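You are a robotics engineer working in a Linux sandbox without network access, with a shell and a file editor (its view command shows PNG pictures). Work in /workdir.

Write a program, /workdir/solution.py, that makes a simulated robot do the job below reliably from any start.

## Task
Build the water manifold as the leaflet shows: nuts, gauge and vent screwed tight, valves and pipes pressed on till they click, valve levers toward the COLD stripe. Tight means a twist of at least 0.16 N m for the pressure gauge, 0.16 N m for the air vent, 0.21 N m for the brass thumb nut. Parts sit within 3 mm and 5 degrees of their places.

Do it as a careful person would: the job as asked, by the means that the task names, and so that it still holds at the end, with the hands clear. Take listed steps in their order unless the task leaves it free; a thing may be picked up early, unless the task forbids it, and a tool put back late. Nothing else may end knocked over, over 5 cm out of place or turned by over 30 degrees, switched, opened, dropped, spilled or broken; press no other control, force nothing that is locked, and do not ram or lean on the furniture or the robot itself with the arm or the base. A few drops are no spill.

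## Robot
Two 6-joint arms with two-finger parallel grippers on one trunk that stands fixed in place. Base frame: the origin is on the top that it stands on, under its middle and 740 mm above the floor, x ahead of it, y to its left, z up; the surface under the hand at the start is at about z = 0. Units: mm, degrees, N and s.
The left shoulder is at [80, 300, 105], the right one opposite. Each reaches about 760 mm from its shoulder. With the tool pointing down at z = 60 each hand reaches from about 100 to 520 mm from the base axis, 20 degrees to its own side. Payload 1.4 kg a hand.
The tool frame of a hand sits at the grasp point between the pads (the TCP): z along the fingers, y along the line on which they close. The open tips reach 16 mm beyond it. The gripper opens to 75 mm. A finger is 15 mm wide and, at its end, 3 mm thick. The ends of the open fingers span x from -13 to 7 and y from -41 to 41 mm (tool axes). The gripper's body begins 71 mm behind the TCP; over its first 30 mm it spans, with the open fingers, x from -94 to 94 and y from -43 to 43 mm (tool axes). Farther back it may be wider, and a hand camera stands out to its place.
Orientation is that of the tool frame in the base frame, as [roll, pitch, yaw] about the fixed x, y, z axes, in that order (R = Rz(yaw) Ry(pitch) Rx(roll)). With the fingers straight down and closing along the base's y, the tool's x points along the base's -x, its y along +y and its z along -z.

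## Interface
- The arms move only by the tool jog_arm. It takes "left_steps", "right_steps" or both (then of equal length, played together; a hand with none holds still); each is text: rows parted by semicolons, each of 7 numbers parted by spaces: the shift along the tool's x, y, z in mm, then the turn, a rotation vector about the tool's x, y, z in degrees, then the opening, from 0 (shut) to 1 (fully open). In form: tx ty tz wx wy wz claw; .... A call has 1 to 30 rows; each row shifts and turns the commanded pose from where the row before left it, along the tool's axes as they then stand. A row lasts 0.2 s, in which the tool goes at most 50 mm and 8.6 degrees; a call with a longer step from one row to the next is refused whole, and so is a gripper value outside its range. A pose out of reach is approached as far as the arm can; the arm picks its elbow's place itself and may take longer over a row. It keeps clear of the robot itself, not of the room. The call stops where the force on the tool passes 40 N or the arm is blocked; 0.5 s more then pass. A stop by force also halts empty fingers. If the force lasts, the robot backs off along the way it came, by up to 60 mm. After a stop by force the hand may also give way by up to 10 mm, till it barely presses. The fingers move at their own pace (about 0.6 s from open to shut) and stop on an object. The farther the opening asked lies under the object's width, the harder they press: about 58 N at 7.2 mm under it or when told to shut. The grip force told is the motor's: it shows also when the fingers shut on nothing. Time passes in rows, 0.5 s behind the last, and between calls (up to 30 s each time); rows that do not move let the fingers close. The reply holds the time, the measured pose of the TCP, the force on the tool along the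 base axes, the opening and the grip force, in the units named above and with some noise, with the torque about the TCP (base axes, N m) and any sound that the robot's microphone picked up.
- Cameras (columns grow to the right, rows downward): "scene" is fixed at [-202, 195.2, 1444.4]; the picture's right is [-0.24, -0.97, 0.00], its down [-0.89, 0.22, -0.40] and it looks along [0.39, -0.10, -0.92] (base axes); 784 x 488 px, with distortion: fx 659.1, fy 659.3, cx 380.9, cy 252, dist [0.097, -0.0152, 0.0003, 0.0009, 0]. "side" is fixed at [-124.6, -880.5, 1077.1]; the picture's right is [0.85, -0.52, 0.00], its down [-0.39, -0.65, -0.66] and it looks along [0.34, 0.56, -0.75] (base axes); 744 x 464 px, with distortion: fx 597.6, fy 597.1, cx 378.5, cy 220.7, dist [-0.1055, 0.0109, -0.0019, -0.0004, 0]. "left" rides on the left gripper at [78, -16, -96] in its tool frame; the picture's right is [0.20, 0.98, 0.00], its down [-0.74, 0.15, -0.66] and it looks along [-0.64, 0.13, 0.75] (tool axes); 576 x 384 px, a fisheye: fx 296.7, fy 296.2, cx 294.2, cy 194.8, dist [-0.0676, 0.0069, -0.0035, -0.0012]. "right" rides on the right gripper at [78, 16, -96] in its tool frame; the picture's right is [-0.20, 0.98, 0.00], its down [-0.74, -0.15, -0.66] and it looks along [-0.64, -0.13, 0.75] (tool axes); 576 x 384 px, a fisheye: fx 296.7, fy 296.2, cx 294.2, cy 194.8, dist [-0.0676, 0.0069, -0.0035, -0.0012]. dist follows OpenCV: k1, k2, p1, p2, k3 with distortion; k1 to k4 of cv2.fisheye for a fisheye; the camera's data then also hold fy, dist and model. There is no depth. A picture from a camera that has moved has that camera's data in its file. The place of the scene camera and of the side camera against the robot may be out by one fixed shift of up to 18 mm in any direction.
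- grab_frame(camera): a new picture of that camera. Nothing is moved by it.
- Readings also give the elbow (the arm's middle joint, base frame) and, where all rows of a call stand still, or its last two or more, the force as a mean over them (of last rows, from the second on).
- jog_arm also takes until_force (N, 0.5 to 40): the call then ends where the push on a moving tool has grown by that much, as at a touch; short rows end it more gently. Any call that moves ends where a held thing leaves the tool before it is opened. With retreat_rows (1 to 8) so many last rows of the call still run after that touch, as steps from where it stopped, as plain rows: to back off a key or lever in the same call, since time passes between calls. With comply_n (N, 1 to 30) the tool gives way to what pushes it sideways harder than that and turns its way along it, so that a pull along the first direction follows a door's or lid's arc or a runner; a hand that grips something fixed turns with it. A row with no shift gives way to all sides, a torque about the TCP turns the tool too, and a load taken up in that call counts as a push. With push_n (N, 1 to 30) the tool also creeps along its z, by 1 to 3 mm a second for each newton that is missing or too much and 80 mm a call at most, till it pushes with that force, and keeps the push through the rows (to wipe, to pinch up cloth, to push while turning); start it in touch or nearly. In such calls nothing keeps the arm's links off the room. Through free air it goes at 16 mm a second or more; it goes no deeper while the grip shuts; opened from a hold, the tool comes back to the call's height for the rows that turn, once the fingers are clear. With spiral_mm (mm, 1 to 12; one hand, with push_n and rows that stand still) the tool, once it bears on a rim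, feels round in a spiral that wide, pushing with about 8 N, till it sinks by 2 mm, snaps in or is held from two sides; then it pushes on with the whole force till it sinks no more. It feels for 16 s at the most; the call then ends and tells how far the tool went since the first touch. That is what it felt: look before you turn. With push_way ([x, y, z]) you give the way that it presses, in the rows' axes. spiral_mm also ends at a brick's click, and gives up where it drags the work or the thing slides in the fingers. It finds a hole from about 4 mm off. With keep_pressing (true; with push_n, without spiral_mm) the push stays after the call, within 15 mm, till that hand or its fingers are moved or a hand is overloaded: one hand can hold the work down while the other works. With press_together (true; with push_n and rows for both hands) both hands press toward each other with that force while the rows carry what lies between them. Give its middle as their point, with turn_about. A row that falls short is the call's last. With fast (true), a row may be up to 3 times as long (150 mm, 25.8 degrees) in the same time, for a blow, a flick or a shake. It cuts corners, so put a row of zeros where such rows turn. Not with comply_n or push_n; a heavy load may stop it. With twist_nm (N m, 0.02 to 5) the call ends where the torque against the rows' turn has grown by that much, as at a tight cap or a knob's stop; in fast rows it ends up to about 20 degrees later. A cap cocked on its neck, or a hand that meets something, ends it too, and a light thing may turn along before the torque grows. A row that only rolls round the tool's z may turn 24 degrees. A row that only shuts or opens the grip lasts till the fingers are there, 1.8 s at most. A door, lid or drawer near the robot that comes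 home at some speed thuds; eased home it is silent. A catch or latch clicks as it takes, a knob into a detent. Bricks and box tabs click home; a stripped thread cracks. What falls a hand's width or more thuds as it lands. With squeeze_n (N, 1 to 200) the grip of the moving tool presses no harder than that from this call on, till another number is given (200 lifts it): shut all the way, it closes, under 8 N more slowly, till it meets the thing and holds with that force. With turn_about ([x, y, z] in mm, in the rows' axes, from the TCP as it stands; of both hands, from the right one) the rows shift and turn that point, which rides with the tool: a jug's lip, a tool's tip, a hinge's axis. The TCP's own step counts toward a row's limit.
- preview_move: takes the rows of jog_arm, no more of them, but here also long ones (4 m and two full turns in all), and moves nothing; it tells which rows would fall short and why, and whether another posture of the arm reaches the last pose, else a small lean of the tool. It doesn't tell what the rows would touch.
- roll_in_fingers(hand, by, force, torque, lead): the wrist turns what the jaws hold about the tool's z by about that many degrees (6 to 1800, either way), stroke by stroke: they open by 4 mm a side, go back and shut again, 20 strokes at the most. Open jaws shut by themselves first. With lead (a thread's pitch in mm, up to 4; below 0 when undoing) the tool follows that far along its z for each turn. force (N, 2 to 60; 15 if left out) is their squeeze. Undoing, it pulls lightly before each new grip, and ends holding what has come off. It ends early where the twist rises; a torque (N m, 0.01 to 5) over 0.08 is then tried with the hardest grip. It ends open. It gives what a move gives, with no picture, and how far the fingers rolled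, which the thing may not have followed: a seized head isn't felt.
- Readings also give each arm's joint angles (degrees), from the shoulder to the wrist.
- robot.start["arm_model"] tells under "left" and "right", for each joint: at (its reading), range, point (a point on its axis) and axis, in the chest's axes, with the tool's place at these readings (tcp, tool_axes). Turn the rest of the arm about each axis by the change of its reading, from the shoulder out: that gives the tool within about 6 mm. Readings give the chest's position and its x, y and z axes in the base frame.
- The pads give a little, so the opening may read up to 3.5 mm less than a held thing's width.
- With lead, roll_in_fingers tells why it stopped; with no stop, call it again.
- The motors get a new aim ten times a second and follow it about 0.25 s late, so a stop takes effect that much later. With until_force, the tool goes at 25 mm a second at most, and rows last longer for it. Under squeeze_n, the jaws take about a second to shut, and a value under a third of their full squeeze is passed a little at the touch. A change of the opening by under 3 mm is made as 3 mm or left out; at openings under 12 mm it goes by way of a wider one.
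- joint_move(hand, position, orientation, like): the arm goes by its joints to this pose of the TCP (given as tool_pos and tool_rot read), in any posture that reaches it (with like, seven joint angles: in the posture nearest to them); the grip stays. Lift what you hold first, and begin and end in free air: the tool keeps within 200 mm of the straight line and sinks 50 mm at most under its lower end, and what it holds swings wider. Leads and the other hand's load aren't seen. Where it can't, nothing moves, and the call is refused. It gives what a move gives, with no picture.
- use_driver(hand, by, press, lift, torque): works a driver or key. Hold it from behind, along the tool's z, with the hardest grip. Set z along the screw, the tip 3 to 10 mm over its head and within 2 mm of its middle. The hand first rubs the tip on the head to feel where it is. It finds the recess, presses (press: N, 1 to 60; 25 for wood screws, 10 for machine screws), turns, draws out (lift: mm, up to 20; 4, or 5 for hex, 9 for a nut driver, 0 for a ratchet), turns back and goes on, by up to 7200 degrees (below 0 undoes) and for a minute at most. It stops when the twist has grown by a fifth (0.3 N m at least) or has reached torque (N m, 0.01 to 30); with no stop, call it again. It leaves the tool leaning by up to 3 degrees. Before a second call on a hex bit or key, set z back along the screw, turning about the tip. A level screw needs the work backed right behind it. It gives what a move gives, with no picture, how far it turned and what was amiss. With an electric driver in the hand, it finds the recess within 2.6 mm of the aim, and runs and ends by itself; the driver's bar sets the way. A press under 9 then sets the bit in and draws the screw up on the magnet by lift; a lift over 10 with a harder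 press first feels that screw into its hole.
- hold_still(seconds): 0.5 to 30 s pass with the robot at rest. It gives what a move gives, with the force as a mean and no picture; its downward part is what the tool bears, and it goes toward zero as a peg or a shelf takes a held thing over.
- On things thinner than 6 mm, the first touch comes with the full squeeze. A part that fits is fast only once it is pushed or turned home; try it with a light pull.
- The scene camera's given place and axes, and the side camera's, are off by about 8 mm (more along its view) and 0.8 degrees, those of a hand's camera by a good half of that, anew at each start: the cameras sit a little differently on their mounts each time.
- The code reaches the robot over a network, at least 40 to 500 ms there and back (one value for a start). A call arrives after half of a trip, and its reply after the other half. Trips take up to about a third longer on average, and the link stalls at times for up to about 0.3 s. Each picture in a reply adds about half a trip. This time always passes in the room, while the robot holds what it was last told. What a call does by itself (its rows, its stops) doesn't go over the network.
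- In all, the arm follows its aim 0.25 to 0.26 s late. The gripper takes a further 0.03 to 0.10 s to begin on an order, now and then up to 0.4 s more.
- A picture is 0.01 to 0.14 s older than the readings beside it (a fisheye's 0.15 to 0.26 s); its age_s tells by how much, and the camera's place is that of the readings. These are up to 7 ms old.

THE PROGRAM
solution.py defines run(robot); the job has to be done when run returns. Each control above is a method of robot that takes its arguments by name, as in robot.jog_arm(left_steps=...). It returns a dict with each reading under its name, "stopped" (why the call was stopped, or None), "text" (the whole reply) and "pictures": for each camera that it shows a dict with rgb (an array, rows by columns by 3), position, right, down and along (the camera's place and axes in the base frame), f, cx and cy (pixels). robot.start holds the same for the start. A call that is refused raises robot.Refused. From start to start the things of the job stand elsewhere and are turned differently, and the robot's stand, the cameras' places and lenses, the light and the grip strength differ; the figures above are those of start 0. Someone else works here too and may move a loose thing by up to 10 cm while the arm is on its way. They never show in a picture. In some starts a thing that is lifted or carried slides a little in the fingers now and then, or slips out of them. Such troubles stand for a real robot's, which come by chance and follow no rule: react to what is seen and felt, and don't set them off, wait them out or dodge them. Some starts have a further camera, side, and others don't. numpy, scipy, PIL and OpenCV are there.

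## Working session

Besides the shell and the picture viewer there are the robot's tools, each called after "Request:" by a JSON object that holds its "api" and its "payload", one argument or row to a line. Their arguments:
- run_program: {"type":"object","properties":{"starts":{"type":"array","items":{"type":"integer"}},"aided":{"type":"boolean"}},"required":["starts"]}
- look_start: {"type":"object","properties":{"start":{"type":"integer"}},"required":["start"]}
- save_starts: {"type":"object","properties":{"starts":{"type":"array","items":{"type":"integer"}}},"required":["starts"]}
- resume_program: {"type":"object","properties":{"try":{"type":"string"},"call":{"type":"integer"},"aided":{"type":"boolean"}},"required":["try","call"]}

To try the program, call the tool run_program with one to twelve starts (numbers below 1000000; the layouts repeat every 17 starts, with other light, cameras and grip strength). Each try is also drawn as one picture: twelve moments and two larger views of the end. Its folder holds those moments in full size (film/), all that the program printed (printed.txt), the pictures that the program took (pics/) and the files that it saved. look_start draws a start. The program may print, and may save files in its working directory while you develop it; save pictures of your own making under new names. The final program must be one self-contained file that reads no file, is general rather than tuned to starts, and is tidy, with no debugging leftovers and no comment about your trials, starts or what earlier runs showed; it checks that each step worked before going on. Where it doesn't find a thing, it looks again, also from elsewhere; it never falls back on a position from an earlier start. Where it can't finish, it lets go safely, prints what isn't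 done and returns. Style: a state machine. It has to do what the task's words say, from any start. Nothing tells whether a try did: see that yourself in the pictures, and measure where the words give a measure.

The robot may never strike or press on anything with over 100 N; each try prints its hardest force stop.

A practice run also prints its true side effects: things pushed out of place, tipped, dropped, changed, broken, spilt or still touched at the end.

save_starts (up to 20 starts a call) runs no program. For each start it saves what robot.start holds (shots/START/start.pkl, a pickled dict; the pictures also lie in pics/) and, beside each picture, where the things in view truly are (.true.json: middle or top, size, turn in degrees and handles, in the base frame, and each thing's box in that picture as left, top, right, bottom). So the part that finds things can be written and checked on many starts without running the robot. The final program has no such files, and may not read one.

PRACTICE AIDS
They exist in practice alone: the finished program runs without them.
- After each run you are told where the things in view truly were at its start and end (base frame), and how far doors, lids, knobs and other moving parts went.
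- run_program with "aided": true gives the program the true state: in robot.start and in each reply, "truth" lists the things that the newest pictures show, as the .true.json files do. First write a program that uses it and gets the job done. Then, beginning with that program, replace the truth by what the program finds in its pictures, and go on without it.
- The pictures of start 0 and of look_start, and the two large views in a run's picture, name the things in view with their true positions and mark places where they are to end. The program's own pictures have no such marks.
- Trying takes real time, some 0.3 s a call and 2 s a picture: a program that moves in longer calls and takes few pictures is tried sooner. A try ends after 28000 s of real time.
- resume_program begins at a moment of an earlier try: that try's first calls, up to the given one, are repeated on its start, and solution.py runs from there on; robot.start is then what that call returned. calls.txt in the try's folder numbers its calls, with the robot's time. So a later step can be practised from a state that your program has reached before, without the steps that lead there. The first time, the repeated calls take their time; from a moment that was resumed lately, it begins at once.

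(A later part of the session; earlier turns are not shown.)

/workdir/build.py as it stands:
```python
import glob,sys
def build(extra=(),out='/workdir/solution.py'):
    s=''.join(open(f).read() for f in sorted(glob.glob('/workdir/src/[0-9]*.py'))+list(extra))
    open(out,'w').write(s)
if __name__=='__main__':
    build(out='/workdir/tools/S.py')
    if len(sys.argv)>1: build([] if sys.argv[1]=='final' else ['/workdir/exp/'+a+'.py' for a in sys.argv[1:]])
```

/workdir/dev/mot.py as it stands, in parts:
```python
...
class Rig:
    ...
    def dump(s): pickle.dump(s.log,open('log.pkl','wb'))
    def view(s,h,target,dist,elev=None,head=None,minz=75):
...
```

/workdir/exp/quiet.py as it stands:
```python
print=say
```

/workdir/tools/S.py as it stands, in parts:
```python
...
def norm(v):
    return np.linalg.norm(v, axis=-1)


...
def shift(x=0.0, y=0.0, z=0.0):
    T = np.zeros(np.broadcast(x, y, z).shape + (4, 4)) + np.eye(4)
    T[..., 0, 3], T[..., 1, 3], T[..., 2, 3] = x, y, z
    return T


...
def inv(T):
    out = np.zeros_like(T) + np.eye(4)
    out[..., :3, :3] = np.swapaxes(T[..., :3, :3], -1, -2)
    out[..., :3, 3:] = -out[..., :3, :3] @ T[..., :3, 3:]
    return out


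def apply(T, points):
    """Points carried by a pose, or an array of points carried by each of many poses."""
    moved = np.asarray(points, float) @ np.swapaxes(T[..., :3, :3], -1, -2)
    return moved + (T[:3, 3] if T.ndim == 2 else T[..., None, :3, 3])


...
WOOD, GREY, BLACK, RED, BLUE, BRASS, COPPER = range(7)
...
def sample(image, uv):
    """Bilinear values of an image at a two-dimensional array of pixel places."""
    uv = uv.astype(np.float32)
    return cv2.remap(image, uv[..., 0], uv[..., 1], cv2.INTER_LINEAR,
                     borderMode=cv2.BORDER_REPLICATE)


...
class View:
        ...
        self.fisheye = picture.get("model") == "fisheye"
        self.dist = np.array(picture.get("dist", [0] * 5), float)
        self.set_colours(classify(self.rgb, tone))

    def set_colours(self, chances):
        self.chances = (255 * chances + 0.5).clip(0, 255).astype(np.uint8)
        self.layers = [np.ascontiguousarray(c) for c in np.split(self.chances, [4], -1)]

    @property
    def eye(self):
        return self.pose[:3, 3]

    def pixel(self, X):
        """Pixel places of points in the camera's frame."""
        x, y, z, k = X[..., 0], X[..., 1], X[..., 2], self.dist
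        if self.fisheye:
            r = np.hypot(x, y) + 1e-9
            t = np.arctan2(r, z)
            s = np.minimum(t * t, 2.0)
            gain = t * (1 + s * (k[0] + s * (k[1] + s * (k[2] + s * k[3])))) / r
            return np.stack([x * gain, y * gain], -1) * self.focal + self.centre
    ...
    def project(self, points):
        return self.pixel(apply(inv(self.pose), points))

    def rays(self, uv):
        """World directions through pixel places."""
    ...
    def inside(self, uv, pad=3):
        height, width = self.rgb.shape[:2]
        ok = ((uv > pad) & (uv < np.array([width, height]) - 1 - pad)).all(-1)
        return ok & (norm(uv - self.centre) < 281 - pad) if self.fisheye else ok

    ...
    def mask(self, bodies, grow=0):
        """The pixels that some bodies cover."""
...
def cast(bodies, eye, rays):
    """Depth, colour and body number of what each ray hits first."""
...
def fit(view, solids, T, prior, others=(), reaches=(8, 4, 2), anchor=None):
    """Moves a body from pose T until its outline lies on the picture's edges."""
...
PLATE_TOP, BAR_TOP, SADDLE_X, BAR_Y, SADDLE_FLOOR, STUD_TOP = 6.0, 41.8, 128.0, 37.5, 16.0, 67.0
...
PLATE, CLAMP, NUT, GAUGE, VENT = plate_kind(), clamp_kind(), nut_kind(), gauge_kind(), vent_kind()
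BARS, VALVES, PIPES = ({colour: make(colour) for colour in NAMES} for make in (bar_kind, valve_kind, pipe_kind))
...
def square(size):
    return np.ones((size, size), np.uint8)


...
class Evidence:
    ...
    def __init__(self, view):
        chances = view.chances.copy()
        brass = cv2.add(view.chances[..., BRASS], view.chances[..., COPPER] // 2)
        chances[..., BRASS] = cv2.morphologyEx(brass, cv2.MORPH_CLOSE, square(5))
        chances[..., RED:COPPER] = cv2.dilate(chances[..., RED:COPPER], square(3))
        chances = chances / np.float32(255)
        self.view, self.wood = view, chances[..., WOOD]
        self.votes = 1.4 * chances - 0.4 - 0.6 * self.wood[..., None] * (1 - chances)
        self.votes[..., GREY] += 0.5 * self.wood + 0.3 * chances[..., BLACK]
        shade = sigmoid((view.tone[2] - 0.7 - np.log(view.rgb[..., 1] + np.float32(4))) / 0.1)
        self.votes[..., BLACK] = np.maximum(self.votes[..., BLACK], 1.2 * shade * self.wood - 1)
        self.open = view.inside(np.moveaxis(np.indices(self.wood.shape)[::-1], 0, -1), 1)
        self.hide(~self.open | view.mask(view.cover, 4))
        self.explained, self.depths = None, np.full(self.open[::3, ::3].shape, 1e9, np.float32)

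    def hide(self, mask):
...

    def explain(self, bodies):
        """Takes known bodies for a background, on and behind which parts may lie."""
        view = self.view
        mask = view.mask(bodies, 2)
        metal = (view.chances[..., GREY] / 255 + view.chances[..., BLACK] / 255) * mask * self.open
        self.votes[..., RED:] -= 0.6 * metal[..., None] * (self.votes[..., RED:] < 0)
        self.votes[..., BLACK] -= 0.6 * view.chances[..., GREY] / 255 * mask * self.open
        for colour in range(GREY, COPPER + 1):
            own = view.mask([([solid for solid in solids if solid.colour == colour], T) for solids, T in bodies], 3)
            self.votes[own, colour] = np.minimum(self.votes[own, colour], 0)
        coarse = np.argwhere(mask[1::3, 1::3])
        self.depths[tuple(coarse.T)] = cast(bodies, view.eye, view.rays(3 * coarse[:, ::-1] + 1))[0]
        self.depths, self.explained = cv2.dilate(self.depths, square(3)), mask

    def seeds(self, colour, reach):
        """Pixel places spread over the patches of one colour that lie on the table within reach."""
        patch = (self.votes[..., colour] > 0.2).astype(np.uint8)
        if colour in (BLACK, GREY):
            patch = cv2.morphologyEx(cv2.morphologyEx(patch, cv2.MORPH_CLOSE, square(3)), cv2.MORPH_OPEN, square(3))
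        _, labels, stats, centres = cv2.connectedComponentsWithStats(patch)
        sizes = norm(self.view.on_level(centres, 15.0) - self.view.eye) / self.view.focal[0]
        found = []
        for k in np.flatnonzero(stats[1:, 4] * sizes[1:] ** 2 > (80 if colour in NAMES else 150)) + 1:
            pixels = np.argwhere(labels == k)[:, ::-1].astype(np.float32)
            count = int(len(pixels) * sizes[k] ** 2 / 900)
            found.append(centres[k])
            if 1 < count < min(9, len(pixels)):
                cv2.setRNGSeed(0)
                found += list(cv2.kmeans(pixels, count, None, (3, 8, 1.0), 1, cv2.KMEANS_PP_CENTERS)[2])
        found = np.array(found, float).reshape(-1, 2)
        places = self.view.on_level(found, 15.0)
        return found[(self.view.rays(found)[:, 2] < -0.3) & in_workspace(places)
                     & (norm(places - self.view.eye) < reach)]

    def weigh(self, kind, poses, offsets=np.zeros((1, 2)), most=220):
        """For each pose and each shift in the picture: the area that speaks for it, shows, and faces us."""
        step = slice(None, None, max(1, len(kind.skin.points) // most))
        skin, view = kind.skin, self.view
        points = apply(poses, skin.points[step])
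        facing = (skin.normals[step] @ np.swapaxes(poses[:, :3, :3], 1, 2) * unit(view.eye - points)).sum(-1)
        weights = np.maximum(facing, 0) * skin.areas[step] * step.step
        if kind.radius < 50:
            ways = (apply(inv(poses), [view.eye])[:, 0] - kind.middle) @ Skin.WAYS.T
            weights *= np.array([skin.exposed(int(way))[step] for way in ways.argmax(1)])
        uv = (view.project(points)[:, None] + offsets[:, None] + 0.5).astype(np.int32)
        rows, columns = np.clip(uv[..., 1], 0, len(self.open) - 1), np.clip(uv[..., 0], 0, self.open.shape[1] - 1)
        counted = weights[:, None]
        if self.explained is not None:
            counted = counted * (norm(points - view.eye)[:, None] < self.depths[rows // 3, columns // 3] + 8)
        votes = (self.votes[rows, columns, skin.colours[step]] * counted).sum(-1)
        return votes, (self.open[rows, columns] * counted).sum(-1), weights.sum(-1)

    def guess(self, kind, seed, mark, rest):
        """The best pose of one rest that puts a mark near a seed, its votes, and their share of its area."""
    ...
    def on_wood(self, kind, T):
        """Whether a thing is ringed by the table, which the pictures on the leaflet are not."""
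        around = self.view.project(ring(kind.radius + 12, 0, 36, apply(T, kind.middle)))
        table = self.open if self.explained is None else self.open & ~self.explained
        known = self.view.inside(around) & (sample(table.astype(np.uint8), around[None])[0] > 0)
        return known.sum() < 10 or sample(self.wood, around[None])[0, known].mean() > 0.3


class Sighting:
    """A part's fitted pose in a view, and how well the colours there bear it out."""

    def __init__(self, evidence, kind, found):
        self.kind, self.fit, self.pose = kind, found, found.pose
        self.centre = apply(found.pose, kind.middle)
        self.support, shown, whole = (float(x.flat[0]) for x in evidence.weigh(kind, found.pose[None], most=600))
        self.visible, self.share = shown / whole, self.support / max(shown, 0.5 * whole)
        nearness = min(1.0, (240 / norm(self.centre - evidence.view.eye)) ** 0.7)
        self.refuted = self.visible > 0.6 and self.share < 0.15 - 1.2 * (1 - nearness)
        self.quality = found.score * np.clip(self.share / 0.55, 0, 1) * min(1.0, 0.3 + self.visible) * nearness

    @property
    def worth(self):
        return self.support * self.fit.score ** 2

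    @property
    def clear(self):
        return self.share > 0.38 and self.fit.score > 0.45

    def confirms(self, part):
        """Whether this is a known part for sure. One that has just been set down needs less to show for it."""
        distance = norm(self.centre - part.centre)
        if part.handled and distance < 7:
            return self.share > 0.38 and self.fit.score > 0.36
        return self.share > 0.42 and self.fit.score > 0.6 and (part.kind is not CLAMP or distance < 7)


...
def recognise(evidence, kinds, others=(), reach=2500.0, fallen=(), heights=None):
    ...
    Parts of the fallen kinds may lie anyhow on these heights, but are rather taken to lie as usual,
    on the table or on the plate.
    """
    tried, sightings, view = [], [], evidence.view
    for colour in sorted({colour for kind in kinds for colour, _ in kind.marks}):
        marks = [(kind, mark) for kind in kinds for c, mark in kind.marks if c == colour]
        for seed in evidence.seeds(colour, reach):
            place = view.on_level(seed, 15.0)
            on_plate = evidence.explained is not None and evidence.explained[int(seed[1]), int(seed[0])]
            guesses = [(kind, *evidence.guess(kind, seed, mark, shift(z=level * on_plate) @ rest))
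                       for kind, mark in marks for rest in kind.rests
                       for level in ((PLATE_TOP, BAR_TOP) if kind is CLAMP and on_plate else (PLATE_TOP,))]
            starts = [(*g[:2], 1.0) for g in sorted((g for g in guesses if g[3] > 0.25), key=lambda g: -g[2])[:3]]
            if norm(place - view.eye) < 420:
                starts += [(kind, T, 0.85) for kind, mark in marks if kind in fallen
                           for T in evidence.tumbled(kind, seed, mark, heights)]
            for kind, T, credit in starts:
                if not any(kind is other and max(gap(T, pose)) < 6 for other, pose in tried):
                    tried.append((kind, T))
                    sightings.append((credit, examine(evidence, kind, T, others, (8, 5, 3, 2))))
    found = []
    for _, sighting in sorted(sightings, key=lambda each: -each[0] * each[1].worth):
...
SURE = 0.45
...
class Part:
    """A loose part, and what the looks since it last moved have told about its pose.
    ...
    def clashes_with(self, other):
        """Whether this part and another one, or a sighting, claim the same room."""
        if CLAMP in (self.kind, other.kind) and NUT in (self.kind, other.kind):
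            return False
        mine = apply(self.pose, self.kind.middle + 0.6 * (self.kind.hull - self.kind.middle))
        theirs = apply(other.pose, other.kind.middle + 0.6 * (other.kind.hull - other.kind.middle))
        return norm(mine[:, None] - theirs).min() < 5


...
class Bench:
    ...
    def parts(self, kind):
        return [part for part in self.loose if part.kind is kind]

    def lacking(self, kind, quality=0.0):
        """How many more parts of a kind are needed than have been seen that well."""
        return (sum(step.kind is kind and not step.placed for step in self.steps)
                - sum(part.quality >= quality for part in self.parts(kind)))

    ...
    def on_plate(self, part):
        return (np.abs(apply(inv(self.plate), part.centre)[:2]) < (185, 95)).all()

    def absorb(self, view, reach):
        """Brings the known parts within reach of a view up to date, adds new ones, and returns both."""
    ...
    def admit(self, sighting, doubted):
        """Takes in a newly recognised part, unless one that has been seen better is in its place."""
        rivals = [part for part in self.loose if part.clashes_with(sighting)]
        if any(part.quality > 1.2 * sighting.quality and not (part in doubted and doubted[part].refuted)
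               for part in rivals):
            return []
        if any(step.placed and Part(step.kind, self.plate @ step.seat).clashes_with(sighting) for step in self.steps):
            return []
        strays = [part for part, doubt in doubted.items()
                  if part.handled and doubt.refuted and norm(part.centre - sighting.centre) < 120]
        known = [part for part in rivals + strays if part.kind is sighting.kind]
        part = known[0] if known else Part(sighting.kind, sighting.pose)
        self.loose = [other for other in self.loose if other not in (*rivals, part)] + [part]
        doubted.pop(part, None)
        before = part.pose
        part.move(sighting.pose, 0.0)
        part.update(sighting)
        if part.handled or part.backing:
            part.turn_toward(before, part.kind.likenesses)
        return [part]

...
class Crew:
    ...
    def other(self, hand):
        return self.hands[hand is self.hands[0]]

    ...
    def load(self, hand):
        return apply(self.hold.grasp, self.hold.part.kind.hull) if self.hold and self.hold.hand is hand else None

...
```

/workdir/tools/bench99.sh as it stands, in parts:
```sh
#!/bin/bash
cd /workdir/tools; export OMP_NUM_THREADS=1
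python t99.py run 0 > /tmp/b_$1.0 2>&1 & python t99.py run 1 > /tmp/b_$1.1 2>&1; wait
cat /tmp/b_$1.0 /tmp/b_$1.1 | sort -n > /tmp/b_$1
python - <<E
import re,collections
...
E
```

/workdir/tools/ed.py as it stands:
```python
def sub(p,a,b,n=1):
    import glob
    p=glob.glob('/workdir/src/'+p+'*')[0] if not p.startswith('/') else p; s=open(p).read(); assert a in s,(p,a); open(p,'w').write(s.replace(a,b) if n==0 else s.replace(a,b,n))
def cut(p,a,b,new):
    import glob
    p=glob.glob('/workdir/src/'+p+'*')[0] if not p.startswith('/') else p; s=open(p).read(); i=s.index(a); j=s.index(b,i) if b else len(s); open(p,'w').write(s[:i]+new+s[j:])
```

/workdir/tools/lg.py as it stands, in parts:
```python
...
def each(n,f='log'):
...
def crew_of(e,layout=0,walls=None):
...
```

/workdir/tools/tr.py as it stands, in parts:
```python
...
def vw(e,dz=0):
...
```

```bash
cd /workdir; cat > /tmp/e1.py <<'EOF'
from ed import *
sub('08',"""        if CLAMP in (self.kind, other.kind) and NUT in (self.kind, other.kind):
            return False
""","""        kinds = {self.kind, other.kind}
        if CLAMP in kinds and not kinds.isdisjoint([NUT, *BARS.values()]):
            return False
""")
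EOF
PYTHONPATH=tools python /tmp/e1.py && python build.py; cd tools;  grep -E "(valve|gauge) (miss|wrong)" /tmp/b_neg | grep -E "dist [12]" | cut -c1-130; python t101.py 31 33 37 38 88 142 147 148 174 175 | cut -c1-130 | grep -A3 ==
```

```text
7 021_start320 93 red valve miss phantoms 0 dist 292 z 36 err [] 1.3
77 021_start325 102 gauge miss phantoms 0 dist 205 z 26 err [] 3.4
78 021_start325 103 gauge miss phantoms 0 dist 205 z 26 err [] 2.7
100 021_start327 80 blue valve miss phantoms 0 dist 227 z 17 err [] 1.8
102 021_start327 81 blue valve miss phantoms 0 dist 181 z 17 err [] 3.0
109 021_start328 61 red valve miss phantoms 0 dist 224 z 66 err [] 2.1
110 021_start328 62 red valve miss phantoms 1 dist 295 z 66 err [] 2.0
111 021_start328 63 red valve miss phantoms 1 dist 278 z 66 err [] 2.4
114 021_start328 71 red valve miss phantoms 0 dist 297 z 22 err [] 2.6
117 021_start328 106 red valve miss phantoms 1 dist 190 z 31 err [] 2.2
118 021_start328 111 red valve miss phantoms 0 dist 262 z 23 err [] 3.4
128 021_start329 69 gauge miss phantoms 0 dist 197 z 26 err [] 5.2
129 021_start329 70 gauge miss phantoms 0 dist 197 z 26 err [] 3.9
130 021_start329 84 gauge miss phantoms 0 dist 294 z 26 err [] 5.5
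132 021_start329 94 gauge miss phantoms 0 dist 256 z 26 err [] 5.6
150 021_start331 67 red valve miss phantoms 1 dist 244 z 34 err [] 1.0
155 021_start331 86 red valve miss phantoms 0 dist 285 z 43 err [] 0.5
156 021_start331 94 red valve miss phantoms 0 dist 187 z 42 err [] 2.0
165 020_start300 87 blue valve miss phantoms 1 dist 250 z 70 err [] 1.6
166 020_start300 88 blue valve wrong phantoms 1 dist 272 z 70 err [[3.0, -34.0, -49.0]] 1.6
167 020_start300 89 blue valve wrong phantoms 1 dist 243 z 70 err [[0.0, -34.0, -47.0]] 1.8
168 020_start300 135 red valve miss phantoms 2 dist 209 z 89 err [] 2.0
169 020_start300 136 red valve miss phantoms 1 dist 220 z 89 err [] 2.2
170 020_start300 137 red valve miss phantoms 0 dist 226 z 89 err [] 2.7
177 020_start303 126 blue valve miss phantoms 2 dist 268 z 39 err [] 1.9
178 020_start303 127 blue valve miss phantoms 0 dist 296 z 39 err [] 1.3
188 020_start309 87 gauge miss phantoms 1 dist 149 z 25 err [] 6.4
195 020_start311 97 red valve wrong phantoms 1 dist 272 z 22 err [[-36.0, 69.0, -4.0]] 2.9
197 020_start311 98 red valve wrong phantoms 0 dist 180 z 22 err [[-38.0, 70.0, -2.0]] 2.0
== 31 clamp [308. -30.  53.]
   clamp start [25.  3. -6.] end [24.  4. -6.] tilt 107 sup 693 vis 0.97 sh 0.38 fit 0.67 n 52 wood True
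   clamp start [-2.  3.  0.] end [ 1. -0.  2.] tilt 98 sup 751 vis 1.00 sh 0.46 fit 0.62 n 63 wood True
   clamp start [-2.  3.  6.] end [-0.  0.  5.] tilt 95 sup 734 vis 1.00 sh 0.48 fit 0.63 n 64 wood True
--
== 33 clamp [308. -30.  53.]
   clamp start [ 2.  2. -0.] end [1. 2. 0.] tilt 90 sup 1619 vis 1.00 sh 0.80 fit 0.76 n 169 wood True
   clamp start [ 3.  7. -6.] end [ 2.  5. -5.] tilt 131 sup 1668 vis 1.00 sh 0.78 fit 0.64 n 167 wood True
   clamp start [  5.   8. -12.] end [  5.   8. -15.] tilt 44 sup 1894 vis 1.00 sh 0.82 fit 0.58 n 117 wood True
--
== 37 clamp [299.  89.  48.]
   clamp start [-7.  3. -1.] end [-0.  2. -2.] tilt 179 sup 2327 vis 1.00 sh 0.87 fit 0.61 n 82 wood True
   clamp start [-11.   3.  -1.] end [-0.  2. -3.] tilt 177 sup 2340 vis 1.00 sh 0.86 fit 0.59 n 82 wood True
   clamp start [10.  3. -1.] end [-0.  2. -2.] tilt 3 sup 2261 vis 1.00 sh 0.84 fit 0.57 n 86 wood True
--
== 38 clamp [299.  89.  48.]
   clamp start [-3.  2. -1.] end [-1.  1. -1.] tilt 176 sup 2307 vis 1.00 sh 0.78 fit 0.57 n 75 wood True
   clamp start [ 8.  4. -0.] end [-1.  1. -1.] tilt 1 sup 2280 vis 1.00 sh 0.78 fit 0.57 n 79 wood True
   clamp start [-3.  2. -1.] end [-1.  2. -2.] tilt 165 sup 2425 vis 1.00 sh 0.83 fit 0.55 n 84 wood True
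--
== 88 clamp [ 336. -319.   69.]
   clamp start [ -8.  28. -28.] end [ -4.  35. -27.] tilt 31 sup 2423 vis 1.00 sh 0.86 fit 0.27 n 86 wood True
   clamp start [ -9.  23. -22.] end [ -3.  19. -21.] tilt 39 sup 2206 vis 1.00 sh 0.78 fit 0.25 n 89 wood True
   clamp start [-17.  40.  -7.] end [-12.  45.  -7.] tilt 14 sup 2395 vis 1.00 sh 0.84 fit 0.23 n 115 wood True
--
== 142 clamp [ 279. -193.   48.]
   clamp start [29. 27. 11.] end [32. 23.  8.] tilt 150 sup 2016 vis 0.97 sh 0.74 fit 0.10 n 114 wood True
   clamp start [32. 23.  5.] end [33. 24.  4.] tilt 131 sup 1893 vis 0.96 sh 0.71 fit 0.08 n 101 wood True
   clamp start [36. 21. -0.] end [32. 20. -0.] tilt 1 sup 1980 vis 0.94 sh 0.81 fit 0.07 n 103 wood True
--
== 147 clamp [ 279. -193.   48.]
   clamp start [ 42. -13. -36.] end [ 37. -17. -36.] tilt 0 sup 2113 vis 0.86 sh 0.90 fit 0.10 n 64 wood True
   clamp start [21.  5.  5.] end [18.  7.  7.] tilt 158 sup 1851 vis 0.97 sh 0.69 fit 0.09 n 142 wood True
   clamp start [20.  2.  5.] end [21.  2.  4.] tilt 168 sup 1995 vis 0.92 sh 0.80 fit 0.06 n 124 wood True
--
== 148 clamp [ 339. -191.   60.]
   clamp start [-2.  9.  2.] end [-0. 10.  2.] tilt 13 sup 2035 vis 1.00 sh 0.78 fit 0.45 n 108 wood True
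   clamp start [-4.  2.  2.] end [-1.  6.  9.] tilt 16 sup 2075 vis 0.98 sh 0.96 fit 0.44 n 163 wood True
   clamp start [  2.  -0. -13.] end [  3.   1. -13.] tilt 151 sup 2634 vis 1.00 sh 0.93 fit 0.38 n 133 wood True
--
== 174 clamp [182. 126.  53.]
   clamp start [ 3. -2. -5.] end [-0. -0. -3.] tilt 7 sup 1320 vis 1.00 sh 0.51 fit 0.51 n 91 wood True
   clamp start [-0. -5. -6.] end [ 0. -1. -6.] tilt 161 sup 1277 vis 1.00 sh 0.47 fit 0.51 n 91 wood True
   clamp start [  6.   1. -12.] end [  4.   1. -14.] tilt 30 sup 1306 vis 0.97 sh 0.49 fit 0.43 n 75 wood True
--
== 175 clamp [182. 126.  53.]
   clamp start [ -7. -26. -12.] end [  0.  -8. -12.] tilt 28 sup 1505 vis 1.00 sh 0.56 fit 0.50 n 105 wood True
   clamp start [ -7. -25.  -6.] end [ -4. -10.  -2.] tilt 7 sup 1164 vis 0.93 sh 0.45 fit 0.55 n 98 wood True
   clamp start [-11. -23.   0.] end [ -6. -13.  -2.] tilt 170 sup 1248 vis 0.92 sh 0.48 fit 0.53 n 97 wood True
```

```bash
cd /workdir; cat > /tmp/e1.py <<'EOF'
from ed import *
sub('08',"""        kinds = {self.kind, other.kind}
        if CLAMP in kinds and not kinds.isdisjoint([NUT, *BARS.values()]):
            return False
""","""        if CLAMP in (self.kind, other.kind) and NUT in (self.kind, other.kind):
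            return False
""")
sub('08',"""        if any(step.placed and Part(step.kind, self.plate @ step.seat).clashes_with(sighting) for step in self.steps):
""","""        if any(step.placed and Part(step.kind, self.plate @ step.seat).clashes_with(sighting)
               for step in self.steps if step.kind not in BARS.values()):
""")
EOF
PYTHONPATH=tools python /tmp/e1.py && python build.py; cd tools; python t101.py 77 128 132 188 109 114 117 150 166 169 177 197 | cut -c1-130 | grep -A3 ==
```

```text
== 77 gauge [319. 120.  26.]
   gauge start [-2.  7. -4.] end [-7.  2. -4.] tilt 97 sup 902 vis 0.97 sh 0.72 fit 0.32 n 66 wood True
   gauge start [-1.  4. -2.] end [-3. -1. -1.] tilt 96 sup 932 vis 1.00 sh 0.73 fit 0.31 n 77 wood True
   gauge start [-3.  3.  0.] end [-4.  1. -0.] tilt 90 sup 996 vis 1.00 sh 0.83 fit 0.29 n 77 wood True
--
== 128 gauge [319. 124.  26.]
   gauge start [-1.  5.  0.] end [-1.  1.  2.] tilt 90 sup 934 vis 1.00 sh 0.86 fit 0.36 n 81 wood True
   gauge start [ 1.  5. -0.] end [-4.  1.  0.] tilt 107 sup 982 vis 0.98 sh 0.79 fit 0.28 n 76 wood True
   clamp start [ 2. 32.  0.] end [ 5. 42.  0.] tilt 14 sup 1444 vis 0.98 sh 0.67 fit 0.21 n 55 wood True
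--
== 132 gauge [319. 168.  26.]
   gauge start [ 5.  5. -2.] end [ 5. 10. -3.] tilt 63 sup 738 vis 1.00 sh 0.65 fit 0.40 n 47 wood True
   gauge start [ 1. -5.  1.] end [-5. -6.  1.] tilt 122 sup 838 vis 0.98 sh 0.64 fit 0.36 n 62 wood True
   gauge start [-2. -8.  1.] end [-6. -8.  1.] tilt 139 sup 711 vis 0.95 sh 0.53 fit 0.35 n 59 wood True
--
== 188 gauge [ 367. -333.   25.]
   gauge start [  1. -31.  -2.] end [  4. -27.   2.] tilt 12 sup 465 vis 1.00 sh 0.40 fit 0.39 n 97 wood True
   gauge start [  1. -17.   4.] end [ -1. -18.   4.] tilt 21 sup 478 vis 1.00 sh 0.44 fit 0.37 n 78 wood True
   gauge start [-1. -1.  3.] end [1. 7. 4.] tilt 91 sup 456 vis 0.77 sh 0.46 fit 0.38 n 81 wood True
--
== 109 red valve [350.  97.  66.]
   red valve start [ 2.  1. -4.] end [ 2. -1. -1.] tilt 127 sup 1243 vis 1.00 sh 0.83 fit 0.66 n 81 wood True
   red valve start [ 13.   9. -49.] end [ 14.   3. -49.] tilt 90 sup 712 vis 0.67 sh 0.66 fit 0.68 n 28 wood True
   red valve start [ 2.  3. -7.] end [ 2.  2. -6.] tilt 124 sup 1138 vis 1.00 sh 0.77 fit 0.52 n 73 wood True
--
== 114 red valve [389. 114.  22.]
   red valve start [ 1. -2. -2.] end [ 1. -2. -3.] tilt 87 sup 1470 vis 1.00 sh 0.91 fit 0.43 n 64 wood True
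   red valve start [ 2.  1. -1.] end [ 3. -1. -0.] tilt 81 sup 1333 vis 1.00 sh 0.82 fit 0.39 n 65 wood True
   vent start [-4. -4. -1.] end [-5. -3.  1.] tilt 88 sup 981 vis 1.00 sh 0.77 fit 0.40 n 65 wood True
--
== 117 red valve [383. 113.  31.]
   vent start [-13.  18.  -6.] end [-12.  17.  -7.] tilt 108 sup 698 vis 1.00 sh 0.77 fit 0.50 n 74 wood True
   gauge start [-26.  27.  -5.] end [-25.  29.  -5.] tilt 91 sup 734 vis 1.00 sh 0.53 fit 0.27 n 64 wood True
   gauge start [-28.  30.  -5.] end [-25.  25.  -5.] tilt 91 sup 654 vis 0.99 sh 0.48 fit 0.25 n 65 wood True
--
== 150 red valve [166.  85.  34.]
   nut start [  1.  10. -14.] end [  3.  11. -14.] tilt 90 sup 486 vis 1.00 sh 0.93 fit 0.52 n 31 wood True
   nut start [  2.  14. -21.] end [  4.  14. -21.] tilt 1 sup 575 vis 1.00 sh 0.89 fit 0.45 n 31 wood True
   gauge start [-13.  16.  -8.] end [-13.  13.  -8.] tilt 90 sup 433 vis 0.98 sh 0.41 fit 0.26 n 58 wood True
--
== 166 blue valve [306. 234.  70.]
   blue valve start [  3. -34. -48.] end [  3. -34. -49.] tilt 85 sup 938 vis 0.97 sh 0.66 fit 0.70 n 42 wood True
   blue valve start [  2. -35. -48.] end [  1. -33. -49.] tilt 90 sup 846 vis 0.97 sh 0.62 fit 0.65 n 42 wood True
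   blue valve start [  1. -39. -49.] end [  3. -37. -50.] tilt 97 sup 923 vis 0.98 sh 0.60 fit 0.56 n 37 wood True
--
== 169 red valve [327. 148.  89.]
   red valve start [ 10.  -2. -21.] end [  5.  -2. -18.] tilt 136 sup 1063 vis 1.00 sh 0.67 fit 0.43 n 65 wood True
   vent start [ 45.  13. -64.] end [ 46.   9. -61.] tilt 102 sup 876 vis 0.98 sh 0.74 fit 0.46 n 40 wood True
   vent start [ 48.  13. -68.] end [ 48.  11. -68.] tilt 90 sup 835 vis 0.95 sh 0.69 fit 0.44 n 51 wood True
--
== 177 blue valve [240. -17.  39.]
   nut start [  6.  -0. -26.] end [  4.   3. -26.] tilt 0 sup 477 vis 0.92 sh 0.78 fit 0.55 n 23 wood True
   gauge start [  9.  -6. -13.] end [ 10.  -5. -13.] tilt 90 sup 646 vis 1.00 sh 0.47 fit 0.37 n 62 wood True
   clamp start [ 56. -29. -22.] end [ 60. -27. -22.] tilt 90 sup 1429 vis 0.90 sh 0.65 fit 0.24 n 36 wood True
--
== 197 red valve [406.  70.  22.]
   red valve start [-2.  1. -3.] end [-2.  1.  1.] tilt 90 sup 1369 vis 1.00 sh 0.88 fit 0.43 n 125 wood True
   red valve start [-1. -1. -2.] end [-1. -1.  1.] tilt 80 sup 1323 vis 1.00 sh 0.85 fit 0.43 n 151 wood True
   red valve start [-2.  1. -5.] end [-1. -0. -1.] tilt 83 sup 1358 vis 1.00 sh 0.85 fit 0.37 n 128 wood True
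```

```bash
cd /workdir; cat > /tmp/e1.py <<'EOF'
from ed import *
sub('08',"""               for step in self.steps if step.kind not in BARS.values()):
""","""               for step in self.steps if step.kind not in BARS.values() or sighting.kind not in self.dropped):
""")
sub('07',"""        self.explained, self.depths = None, np.full(self.open[::3, ::3].shape, 1e9, np.float32)
""","""        self.backed, self.depths = np.zeros_like(self.open), None
""")
cut('07','    def explain(self, bodies):','    def seeds(self, colour, reach):','''    def explain(self, bodies):
        """Takes known bodies for a background, on and behind which parts may lie."""
        view, self.backed = self.view, self.view.mask(bodies, 2)
        metal = view.chances[..., GREY:RED] / np.float32(255) * (self.backed & self.open)[..., None]
        self.votes[..., RED:] -= 0.6 * metal.sum(-1, keepdims=True) * (self.votes[..., RED:] < 0)
        self.votes[..., BLACK] -= 0.6 * metal[..., 0]
        for colour in range(GREY, COPPER + 1):
            own = view.mask([([solid for solid in solids if solid.colour == colour], T) for solids, T in bodies], 3)
            self.votes[own, colour] = np.minimum(self.votes[own, colour], 0)
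        depths, coarse = np.full(self.open[::3, ::3].shape, 1e9, np.float32), np.argwhere(self.backed[1::3, 1::3])
        depths[tuple(coarse.T)] = cast(bodies, view.eye, view.rays(3 * coarse[:, ::-1] + 1))[0]
        self.depths = cv2.dilate(depths, square(3))

    def is_backed(self, uv):
        return self.view.inside(uv, 0) and self.backed[int(uv[1]), int(uv[0])]

''')
sub('07',"        if self.explained is not None:\n","        if self.depths is not None:\n")
sub('07',"""        table = self.open if self.explained is None else self.open & ~self.explained
        known = self.view.inside(around) & (sample(table.astype(np.uint8), around[None])[0] > 0)
""","""        known = self.view.inside(around) & (sample(np.uint8(self.open & ~self.backed), around[None])[0] > 0)
""")
cut('07',"            on_plate = evidence.explained","            if norm(place - view.eye) < 420:","""            levels = (PLATE_TOP, BAR_TOP) if evidence.is_backed(seed) else (0.0,)
            guesses = [(kind, *evidence.guess(kind, seed, mark, shift(z=level) @ rest)) for kind, mark in marks
                       for rest in kind.rests for level in levels[:1 + (kind is CLAMP)]]
            guesses = sorted((g for g in guesses if g[3] > 0.25), key=lambda g: -g[2])
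            starts = [(*g[:2], 1.0) for k, g in enumerate(guesses) if k < 3 or g[0] in fallen]
""")
sub('07',"""        self.quality = found.score * np.clip(self.share / 0.55, 0, 1) * min(1.0, 0.3 + self.visible) * nearness
""","""        self.quality = found.score * np.clip(self.share / 0.55, 0, 1) * min(1.0, 0.3 + self.visible) * nearness
        mirrored = kind is not CLAMP and self.share > 0.75 and evidence.is_backed(evidence.view.project(self.centre))
        self.clear = self.share > 0.38 and found.score > (0.28 if mirrored else 0.45)
""")
sub('07',"""    @property
    def clear(self):
        return self.share > 0.38 and self.fit.score > 0.45

""","")
sub('07','''    """A part's fitted pose in a view, and how well the colours there bear it out."""
''','''    """A part's fitted pose in a view, and how well the colours there bear it out.

    On the bare metal of the plate a part is mirrored and shaded, so that less of its outline shows.
    """
''')
EOF
PYTHONPATH=tools python /tmp/e1.py && python build.py; cd tools; time ./bench99.sh v3
```

```text
all [('right', 137), ('near', 10), ('wrong', 13), ('miss', 38), ('ph', 30)]
clamp [('right', 11), ('near', 2), ('wrong', 3), ('miss', 9), ('ph', 2)]
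gauge [('right', 18), ('near', 2), ('wrong', 2), ('miss', 2), ('ph', 1)]
nut [('right', 28), ('near', 0), ('wrong', 1), ('miss', 1), ('ph', 0)]
valve [('right', 63), ('near', 6), ('wrong', 7), ('miss', 26), ('ph', 27)]
vent [('right', 17), ('near', 0), ('wrong', 0), ('miss', 0), ('ph', 0)]
cpu 535.3
real	4m42.290s
user	8m42.534s
sys	0m25.566s
```

```bash
cd /workdir; diff -r old/src_021b src | head -150; grep -vE "right phantoms 0" /tmp/b_v3 | grep -E "phantoms [1-9]|wrong" | cut -c1-140
```

```text
diff -r old/src_021b/04_parts.py src/04_parts.py
6c6
< PLATE_TOP, SADDLE_X, BAR_Y, SADDLE_FLOOR, STUD_TOP = 6.0, 128.0, 37.5, 16.0, 67.0
---
> PLATE_TOP, BAR_TOP, SADDLE_X, BAR_Y, SADDLE_FLOOR, STUD_TOP = 6.0, 41.8, 128.0, 37.5, 16.0, 67.0
diff -r old/src_021b/07_recognition.py src/07_recognition.py
38c38
<         self.uncovered, self.raw_votes = self.open.copy(), self.votes.copy()
---
>         self.backed, self.depths = np.zeros_like(self.open), None
44,49d43
<     def show(self, mask):
<         """Counts pixels again whose known bodies are in fact covered by a part."""
<         mask = mask & self.uncovered
<         self.open |= mask
<         self.votes[mask] = self.raw_votes[mask]
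< 
51,54c45,49
<         """Sets aside the colours of known bodies, but not those of what may lie on them."""
<         mask = self.view.mask(bodies, 2)
<         self.open &= ~mask
<         self.votes[mask] = self.votes[mask].clip(0)
---
>         """Takes known bodies for a background, on and behind which parts may lie."""
>         view, self.backed = self.view, self.view.mask(bodies, 2)
>         metal = view.chances[..., GREY:RED] / np.float32(255) * (self.backed & self.open)[..., None]
>         self.votes[..., RED:] -= 0.6 * metal.sum(-1, keepdims=True) * (self.votes[..., RED:] < 0)
>         self.votes[..., BLACK] -= 0.6 * metal[..., 0]
56,57c51,58
<             own = [([solid for solid in solids if solid.colour == colour], T) for solids, T in bodies]
<             self.votes[self.view.mask(own, 3), colour] = 0
---
>             own = view.mask([([solid for solid in solids if solid.colour == colour], T) for solids, T in bodies], 3)
>             self.votes[own, colour] = np.minimum(self.votes[own, colour], 0)
>         depths, coarse = np.full(self.open[::3, ::3].shape, 1e9, np.float32), np.argwhere(self.backed[1::3, 1::3])
>         depths[tuple(coarse.T)] = cast(bodies, view.eye, view.rays(3 * coarse[:, ::-1] + 1))[0]
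>         self.depths = cv2.dilate(depths, square(3))
> 
>     def is_backed(self, uv):
>         return self.view.inside(uv, 0) and self.backed[int(uv[1]), int(uv[0])]
91,92c92,96
<         votes = (self.votes[rows, columns, skin.colours[step]] * weights[:, None]).sum(-1)
<         return votes, (self.open[rows, columns] * weights[:, None]).sum(-1), weights.sum(-1)
---
>         counted = weights[:, None]
>         if self.depths is not None:
>             counted = counted * (norm(points - view.eye)[:, None] < self.depths[rows // 3, columns // 3] + 8)
>         votes = (self.votes[rows, columns, skin.colours[step]] * counted).sum(-1)
>         return votes, (self.open[rows, columns] * counted).sum(-1), weights.sum(-1)
133c137
<         known = self.view.inside(around) & (sample(self.open.astype(np.uint8), around[None])[0] > 0)
---
>         known = self.view.inside(around) & (sample(np.uint8(self.open & ~self.backed), around[None])[0] > 0)
138c142,145
<     """A part's fitted pose in a view, and how well the colours there bear it out."""
---
>     """A part's fitted pose in a view, and how well the colours there bear it out.
> 
>     On the bare metal of the plate a part is mirrored and shaded, so that less of its outline shows.
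>     """
147a155,156
>         mirrored = kind is not CLAMP and self.share > 0.75 and evidence.is_backed(evidence.view.project(self.centre))
>         self.clear = self.share > 0.38 and found.score > (0.28 if mirrored else 0.45)
153,156d161
<     @property
<     def clear(self):
<         return self.share > 0.38 and self.fit.score > 0.45
< 
192,195c197,201
<             on_plate = heights is not None and abs(heights[cells(place[:2])] - PLATE_TOP) < 1
<             guesses = [(kind, *evidence.guess(kind, seed, mark, shift(z=PLATE_TOP * on_plate) @ rest))
<                        for kind, mark in marks for rest in kind.rests]
<             starts = [(*g[:2], 1.0) for g in sorted((g for g in guesses if g[3] > 0.25), key=lambda g: -g[2])[:3]]
---
>             levels = (PLATE_TOP, BAR_TOP) if evidence.is_backed(seed) else (0.0,)
>             guesses = [(kind, *evidence.guess(kind, seed, mark, shift(z=level) @ rest)) for kind, mark in marks
>                        for rest in kind.rests for level in levels[:1 + (kind is CLAMP)]]
>             guesses = sorted((g for g in guesses if g[3] > 0.25), key=lambda g: -g[2])
>             starts = [(*g[:2], 1.0) for k, g in enumerate(guesses) if k < 3 or g[0] in fallen]
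diff -r old/src_021b/08_bench.py src/08_bench.py
260,261d259
<             if self.on_plate(part):
<                 evidence.show(view.mask([part.body], 2))
302c300,301
<         if any(step.placed and Part(step.kind, self.plate @ step.seat).clashes_with(sighting) for step in self.steps):
---
>         if any(step.placed and Part(step.kind, self.plate @ step.seat).clashes_with(sighting)
>                for step in self.steps if step.kind not in BARS.values() or sighting.kind not in self.dropped):
6 021_start320 92 red valve miss phantoms 1 dist 315 z 36 err [] 2.1
20 021_start321 79 gauge wrong phantoms 0 dist 353 z 26 err [[-6.0, -6.0, 24.0], [-6.0, -6.0, 24.0]] 3.8
30 021_start322 63 nut wrong phantoms 0 dist 335 z 19 err [[21.0, -47.0, 1.0]] 1.7
32 021_start322 81 clamp right phantoms 1 dist 274 z 53 err [[1.0, 1.0, 0.0]] 3.1
57 021_start324 44 red valve right phantoms 1 dist 185 z 25 err [[-1.0, 0.0, 2.0]] 2.3
63 021_start324 84 red valve wrong phantoms 0 dist 342 z 31 err [[6.0, 5.0, -14.0]] 2.4
73 021_start325 84 gauge wrong phantoms 0 dist 384 z 24 err [[0.0, -19.0, 22.0]] 3.3
90 021_start326 131 clamp wrong phantoms 0 dist 193 z 69 err [[-12.0, 42.0, -52.0]] 1.9
91 021_start326 136 clamp miss phantoms 1 dist 269 z 52 err [[138.0, -22.0, -7.0]] 10.5
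102 021_start327 81 blue valve miss phantoms 1 dist 181 z 17 err [] 3.5
110 021_start328 62 red valve miss phantoms 1 dist 295 z 66 err [] 3.3
111 021_start328 63 red valve miss phantoms 1 dist 278 z 66 err [] 3.0
117 021_start328 106 red valve miss phantoms 1 dist 190 z 31 err [] 2.2
143 021_start330 76 clamp wrong phantoms 0 dist 205 z 48 err [[64.0, 17.0, -1.0]] 3.0
148 021_start330 123 clamp wrong phantoms 0 dist 145 z 60 err [[6.0, -19.0, -18.0], [-2.0, -27.0, 26.0]] 5.9
157 021_start331 108 red valve wrong phantoms 0 dist 346 z 42 err [[0.0, -17.0, -12.0]] 3.2
159 021_start331 109 red valve wrong phantoms 1 dist 315 z 42 err [[-11.0, -21.0, -25.0]] 3.1
160 021_start331 109 blue valve right phantoms 1 dist 275 z 39 err [[0.0, -1.0, -1.0]] 2.7
162 020_start300 72 blue valve miss phantoms 1 dist 393 z 23 err [] 0.9
165 020_start300 87 blue valve wrong phantoms 1 dist 250 z 70 err [[-1.0, -35.0, -46.0]] 1.8
166 020_start300 88 blue valve wrong phantoms 1 dist 272 z 70 err [[3.0, -34.0, -49.0]] 1.7
167 020_start300 89 blue valve wrong phantoms 1 dist 243 z 70 err [[0.0, -34.0, -47.0]] 1.9
168 020_start300 135 red valve miss phantoms 2 dist 209 z 89 err [] 2.2
169 020_start300 136 red valve miss phantoms 1 dist 220 z 89 err [] 2.4
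170 020_start300 137 red valve miss phantoms 1 dist 226 z 89 err [] 2.7
177 020_start303 126 blue valve miss phantoms 2 dist 268 z 39 err [] 1.9
188 020_start309 87 gauge miss phantoms 1 dist 149 z 25 err [] 6.2
191 020_start311 74 red valve near phantoms 1 dist 315 z 32 err [[4.0, 4.0, -6.0]] 1.7
192 020_start311 96 red valve right phantoms 2 dist 285 z 17 err [[37.0, -70.0, 9.0], [1.0, -0.0, 1.0]] 1.6
193 020_start311 96 red valve right phantoms 2 dist 268 z 22 err [[0.0, 0.0, 4.0], [-36.0, 70.0, -4.0]] 1.6
194 020_start311 97 red valve right phantoms 1 dist 299 z 17 err [[1.0, -1.0, 1.0], [36.0, -81.0, 17.0]] 2.7
195 020_start311 97 red valve wrong phantoms 1 dist 272 z 22 err [[-36.0, 69.0, -4.0], [-1.0, -11.0, 12.0]] 2.8
196 020_start311 98 red valve right phantoms 1 dist 178 z 17 err [[-1.0, -0.0, 3.0], [35.0, -69.0, 6.0]] 1.7
197 020_start311 98 red valve right phantoms 1 dist 180 z 22 err [[-38.0, 70.0, -2.0], [-2.0, 1.0, 1.0]] 1.8
```

```bash
cd /workdir/tools; cat > t102.py <<'EOF'
from lg import *
import time,collections
if sys.argv[1]=='collect':
    out=[]; rng=np.random.default_rng(0)
    for run in sorted(glob.glob('/workdir/runs/019_*')):
        run=run.split('/')[-1]
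        try: L=[e for e in each(run) if e['plate'] is not None and not e['hold'] and e['step'] is not None and 2<=e['step']<14 and e['t']>300]
        except Exception as x: continue
        L=[e for e in L if norm(e['plate'][:3,3]-vw(e).eye)<450 and vw(e).inside(vw(e).project(e['plate'][:3,3]),40)]
        for i in rng.permutation(len(L))[:9]: out.append((run,L[i]))
    print(len(out)); pickle.dump(out,open('noplate.pkl','wb'))
else:
    tot=collections.Counter(); t0=time.process_time()
    for j,(run,e) in enumerate(pickle.load(open('noplate.pkl','rb'))):
        C=crew_of(e,int(run[-3:])); B=C.bench; k=next(s.kind for s in B.steps if not s.placed)
        while B.lacking(k,SURE)<1 and B.parts(k): B.loose.remove(max(B.parts(k),key=lambda p:norm(p.centre-vw(e).eye)))
        B.dropped={k}; old=list(B.loose); seen=B.absorb(vw(e),520); new=[p for p in seen if p not in old and B.on_plate(p)]
        lost=[p.kind.name for p in old if p not in B.loose]
        tot['pics']+=1; tot['ph']+=len(new); tot['lost']+=len(lost); tot['seen']+=sum(p in old for p in seen)
        if new or lost: print(j,run,e['n'],k.name,[(p.kind.name,apply(inv(B.plate),p.centre).round().tolist(),round(float(p.quality),2)) for p in new],'lost',lost,flush=True)
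    print(tot,time.process_time()-t0)
EOF
python t102.py collect; mkdir -p /tmp/oldS; cat ../old/src_021b/[0-9]*.py > /tmp/oldS/S.py; cp t102.py lg.py tr.py /tmp/oldS/; ln -sf /workdir/tools/noplate.pkl /tmp/oldS/; export OMP_NUM_THREADS=1; (cd /tmp/oldS; python t102.py run > /tmp/np_old 2>&1) & python t102.py run > /tmp/np_new 2>&1; wait; echo OLD; cut -c1-170 /tmp/np_old; echo NEW; cut -c1-170 /tmp/np_new
```

```text
0
OLD
Counter() 0.00014277000000001427
NEW
Counter() 0.00013325899999994117
```

```bash
cd /workdir; ls -la runs/019_start207 | head; ls -la runs/*/log.pkl | awk '{print $5,$9}' | tail -42 | column -c 160
```

```text
total 2364
drwxr-xr-x   2 agent agent    4096 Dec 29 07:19 .
drwxr-xr-x 140 agent agent    4096 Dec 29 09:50 ..
-rw-r--r--   1 agent agent   23818 Jan  1  1970 calls.txt
-rw-r--r--   1 agent agent 1422916 Jan  1  1970 film.png
-rw-r--r--   1 agent agent       0 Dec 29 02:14 printed.txt
-rw-r--r--   1 agent agent   39116 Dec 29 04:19 say.txt
-rw-r--r--   1 agent agent  154248 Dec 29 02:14 solution.py
-rw-r--r--   1 agent agent  765585 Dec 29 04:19 trace.pklbash: column: command not found
```

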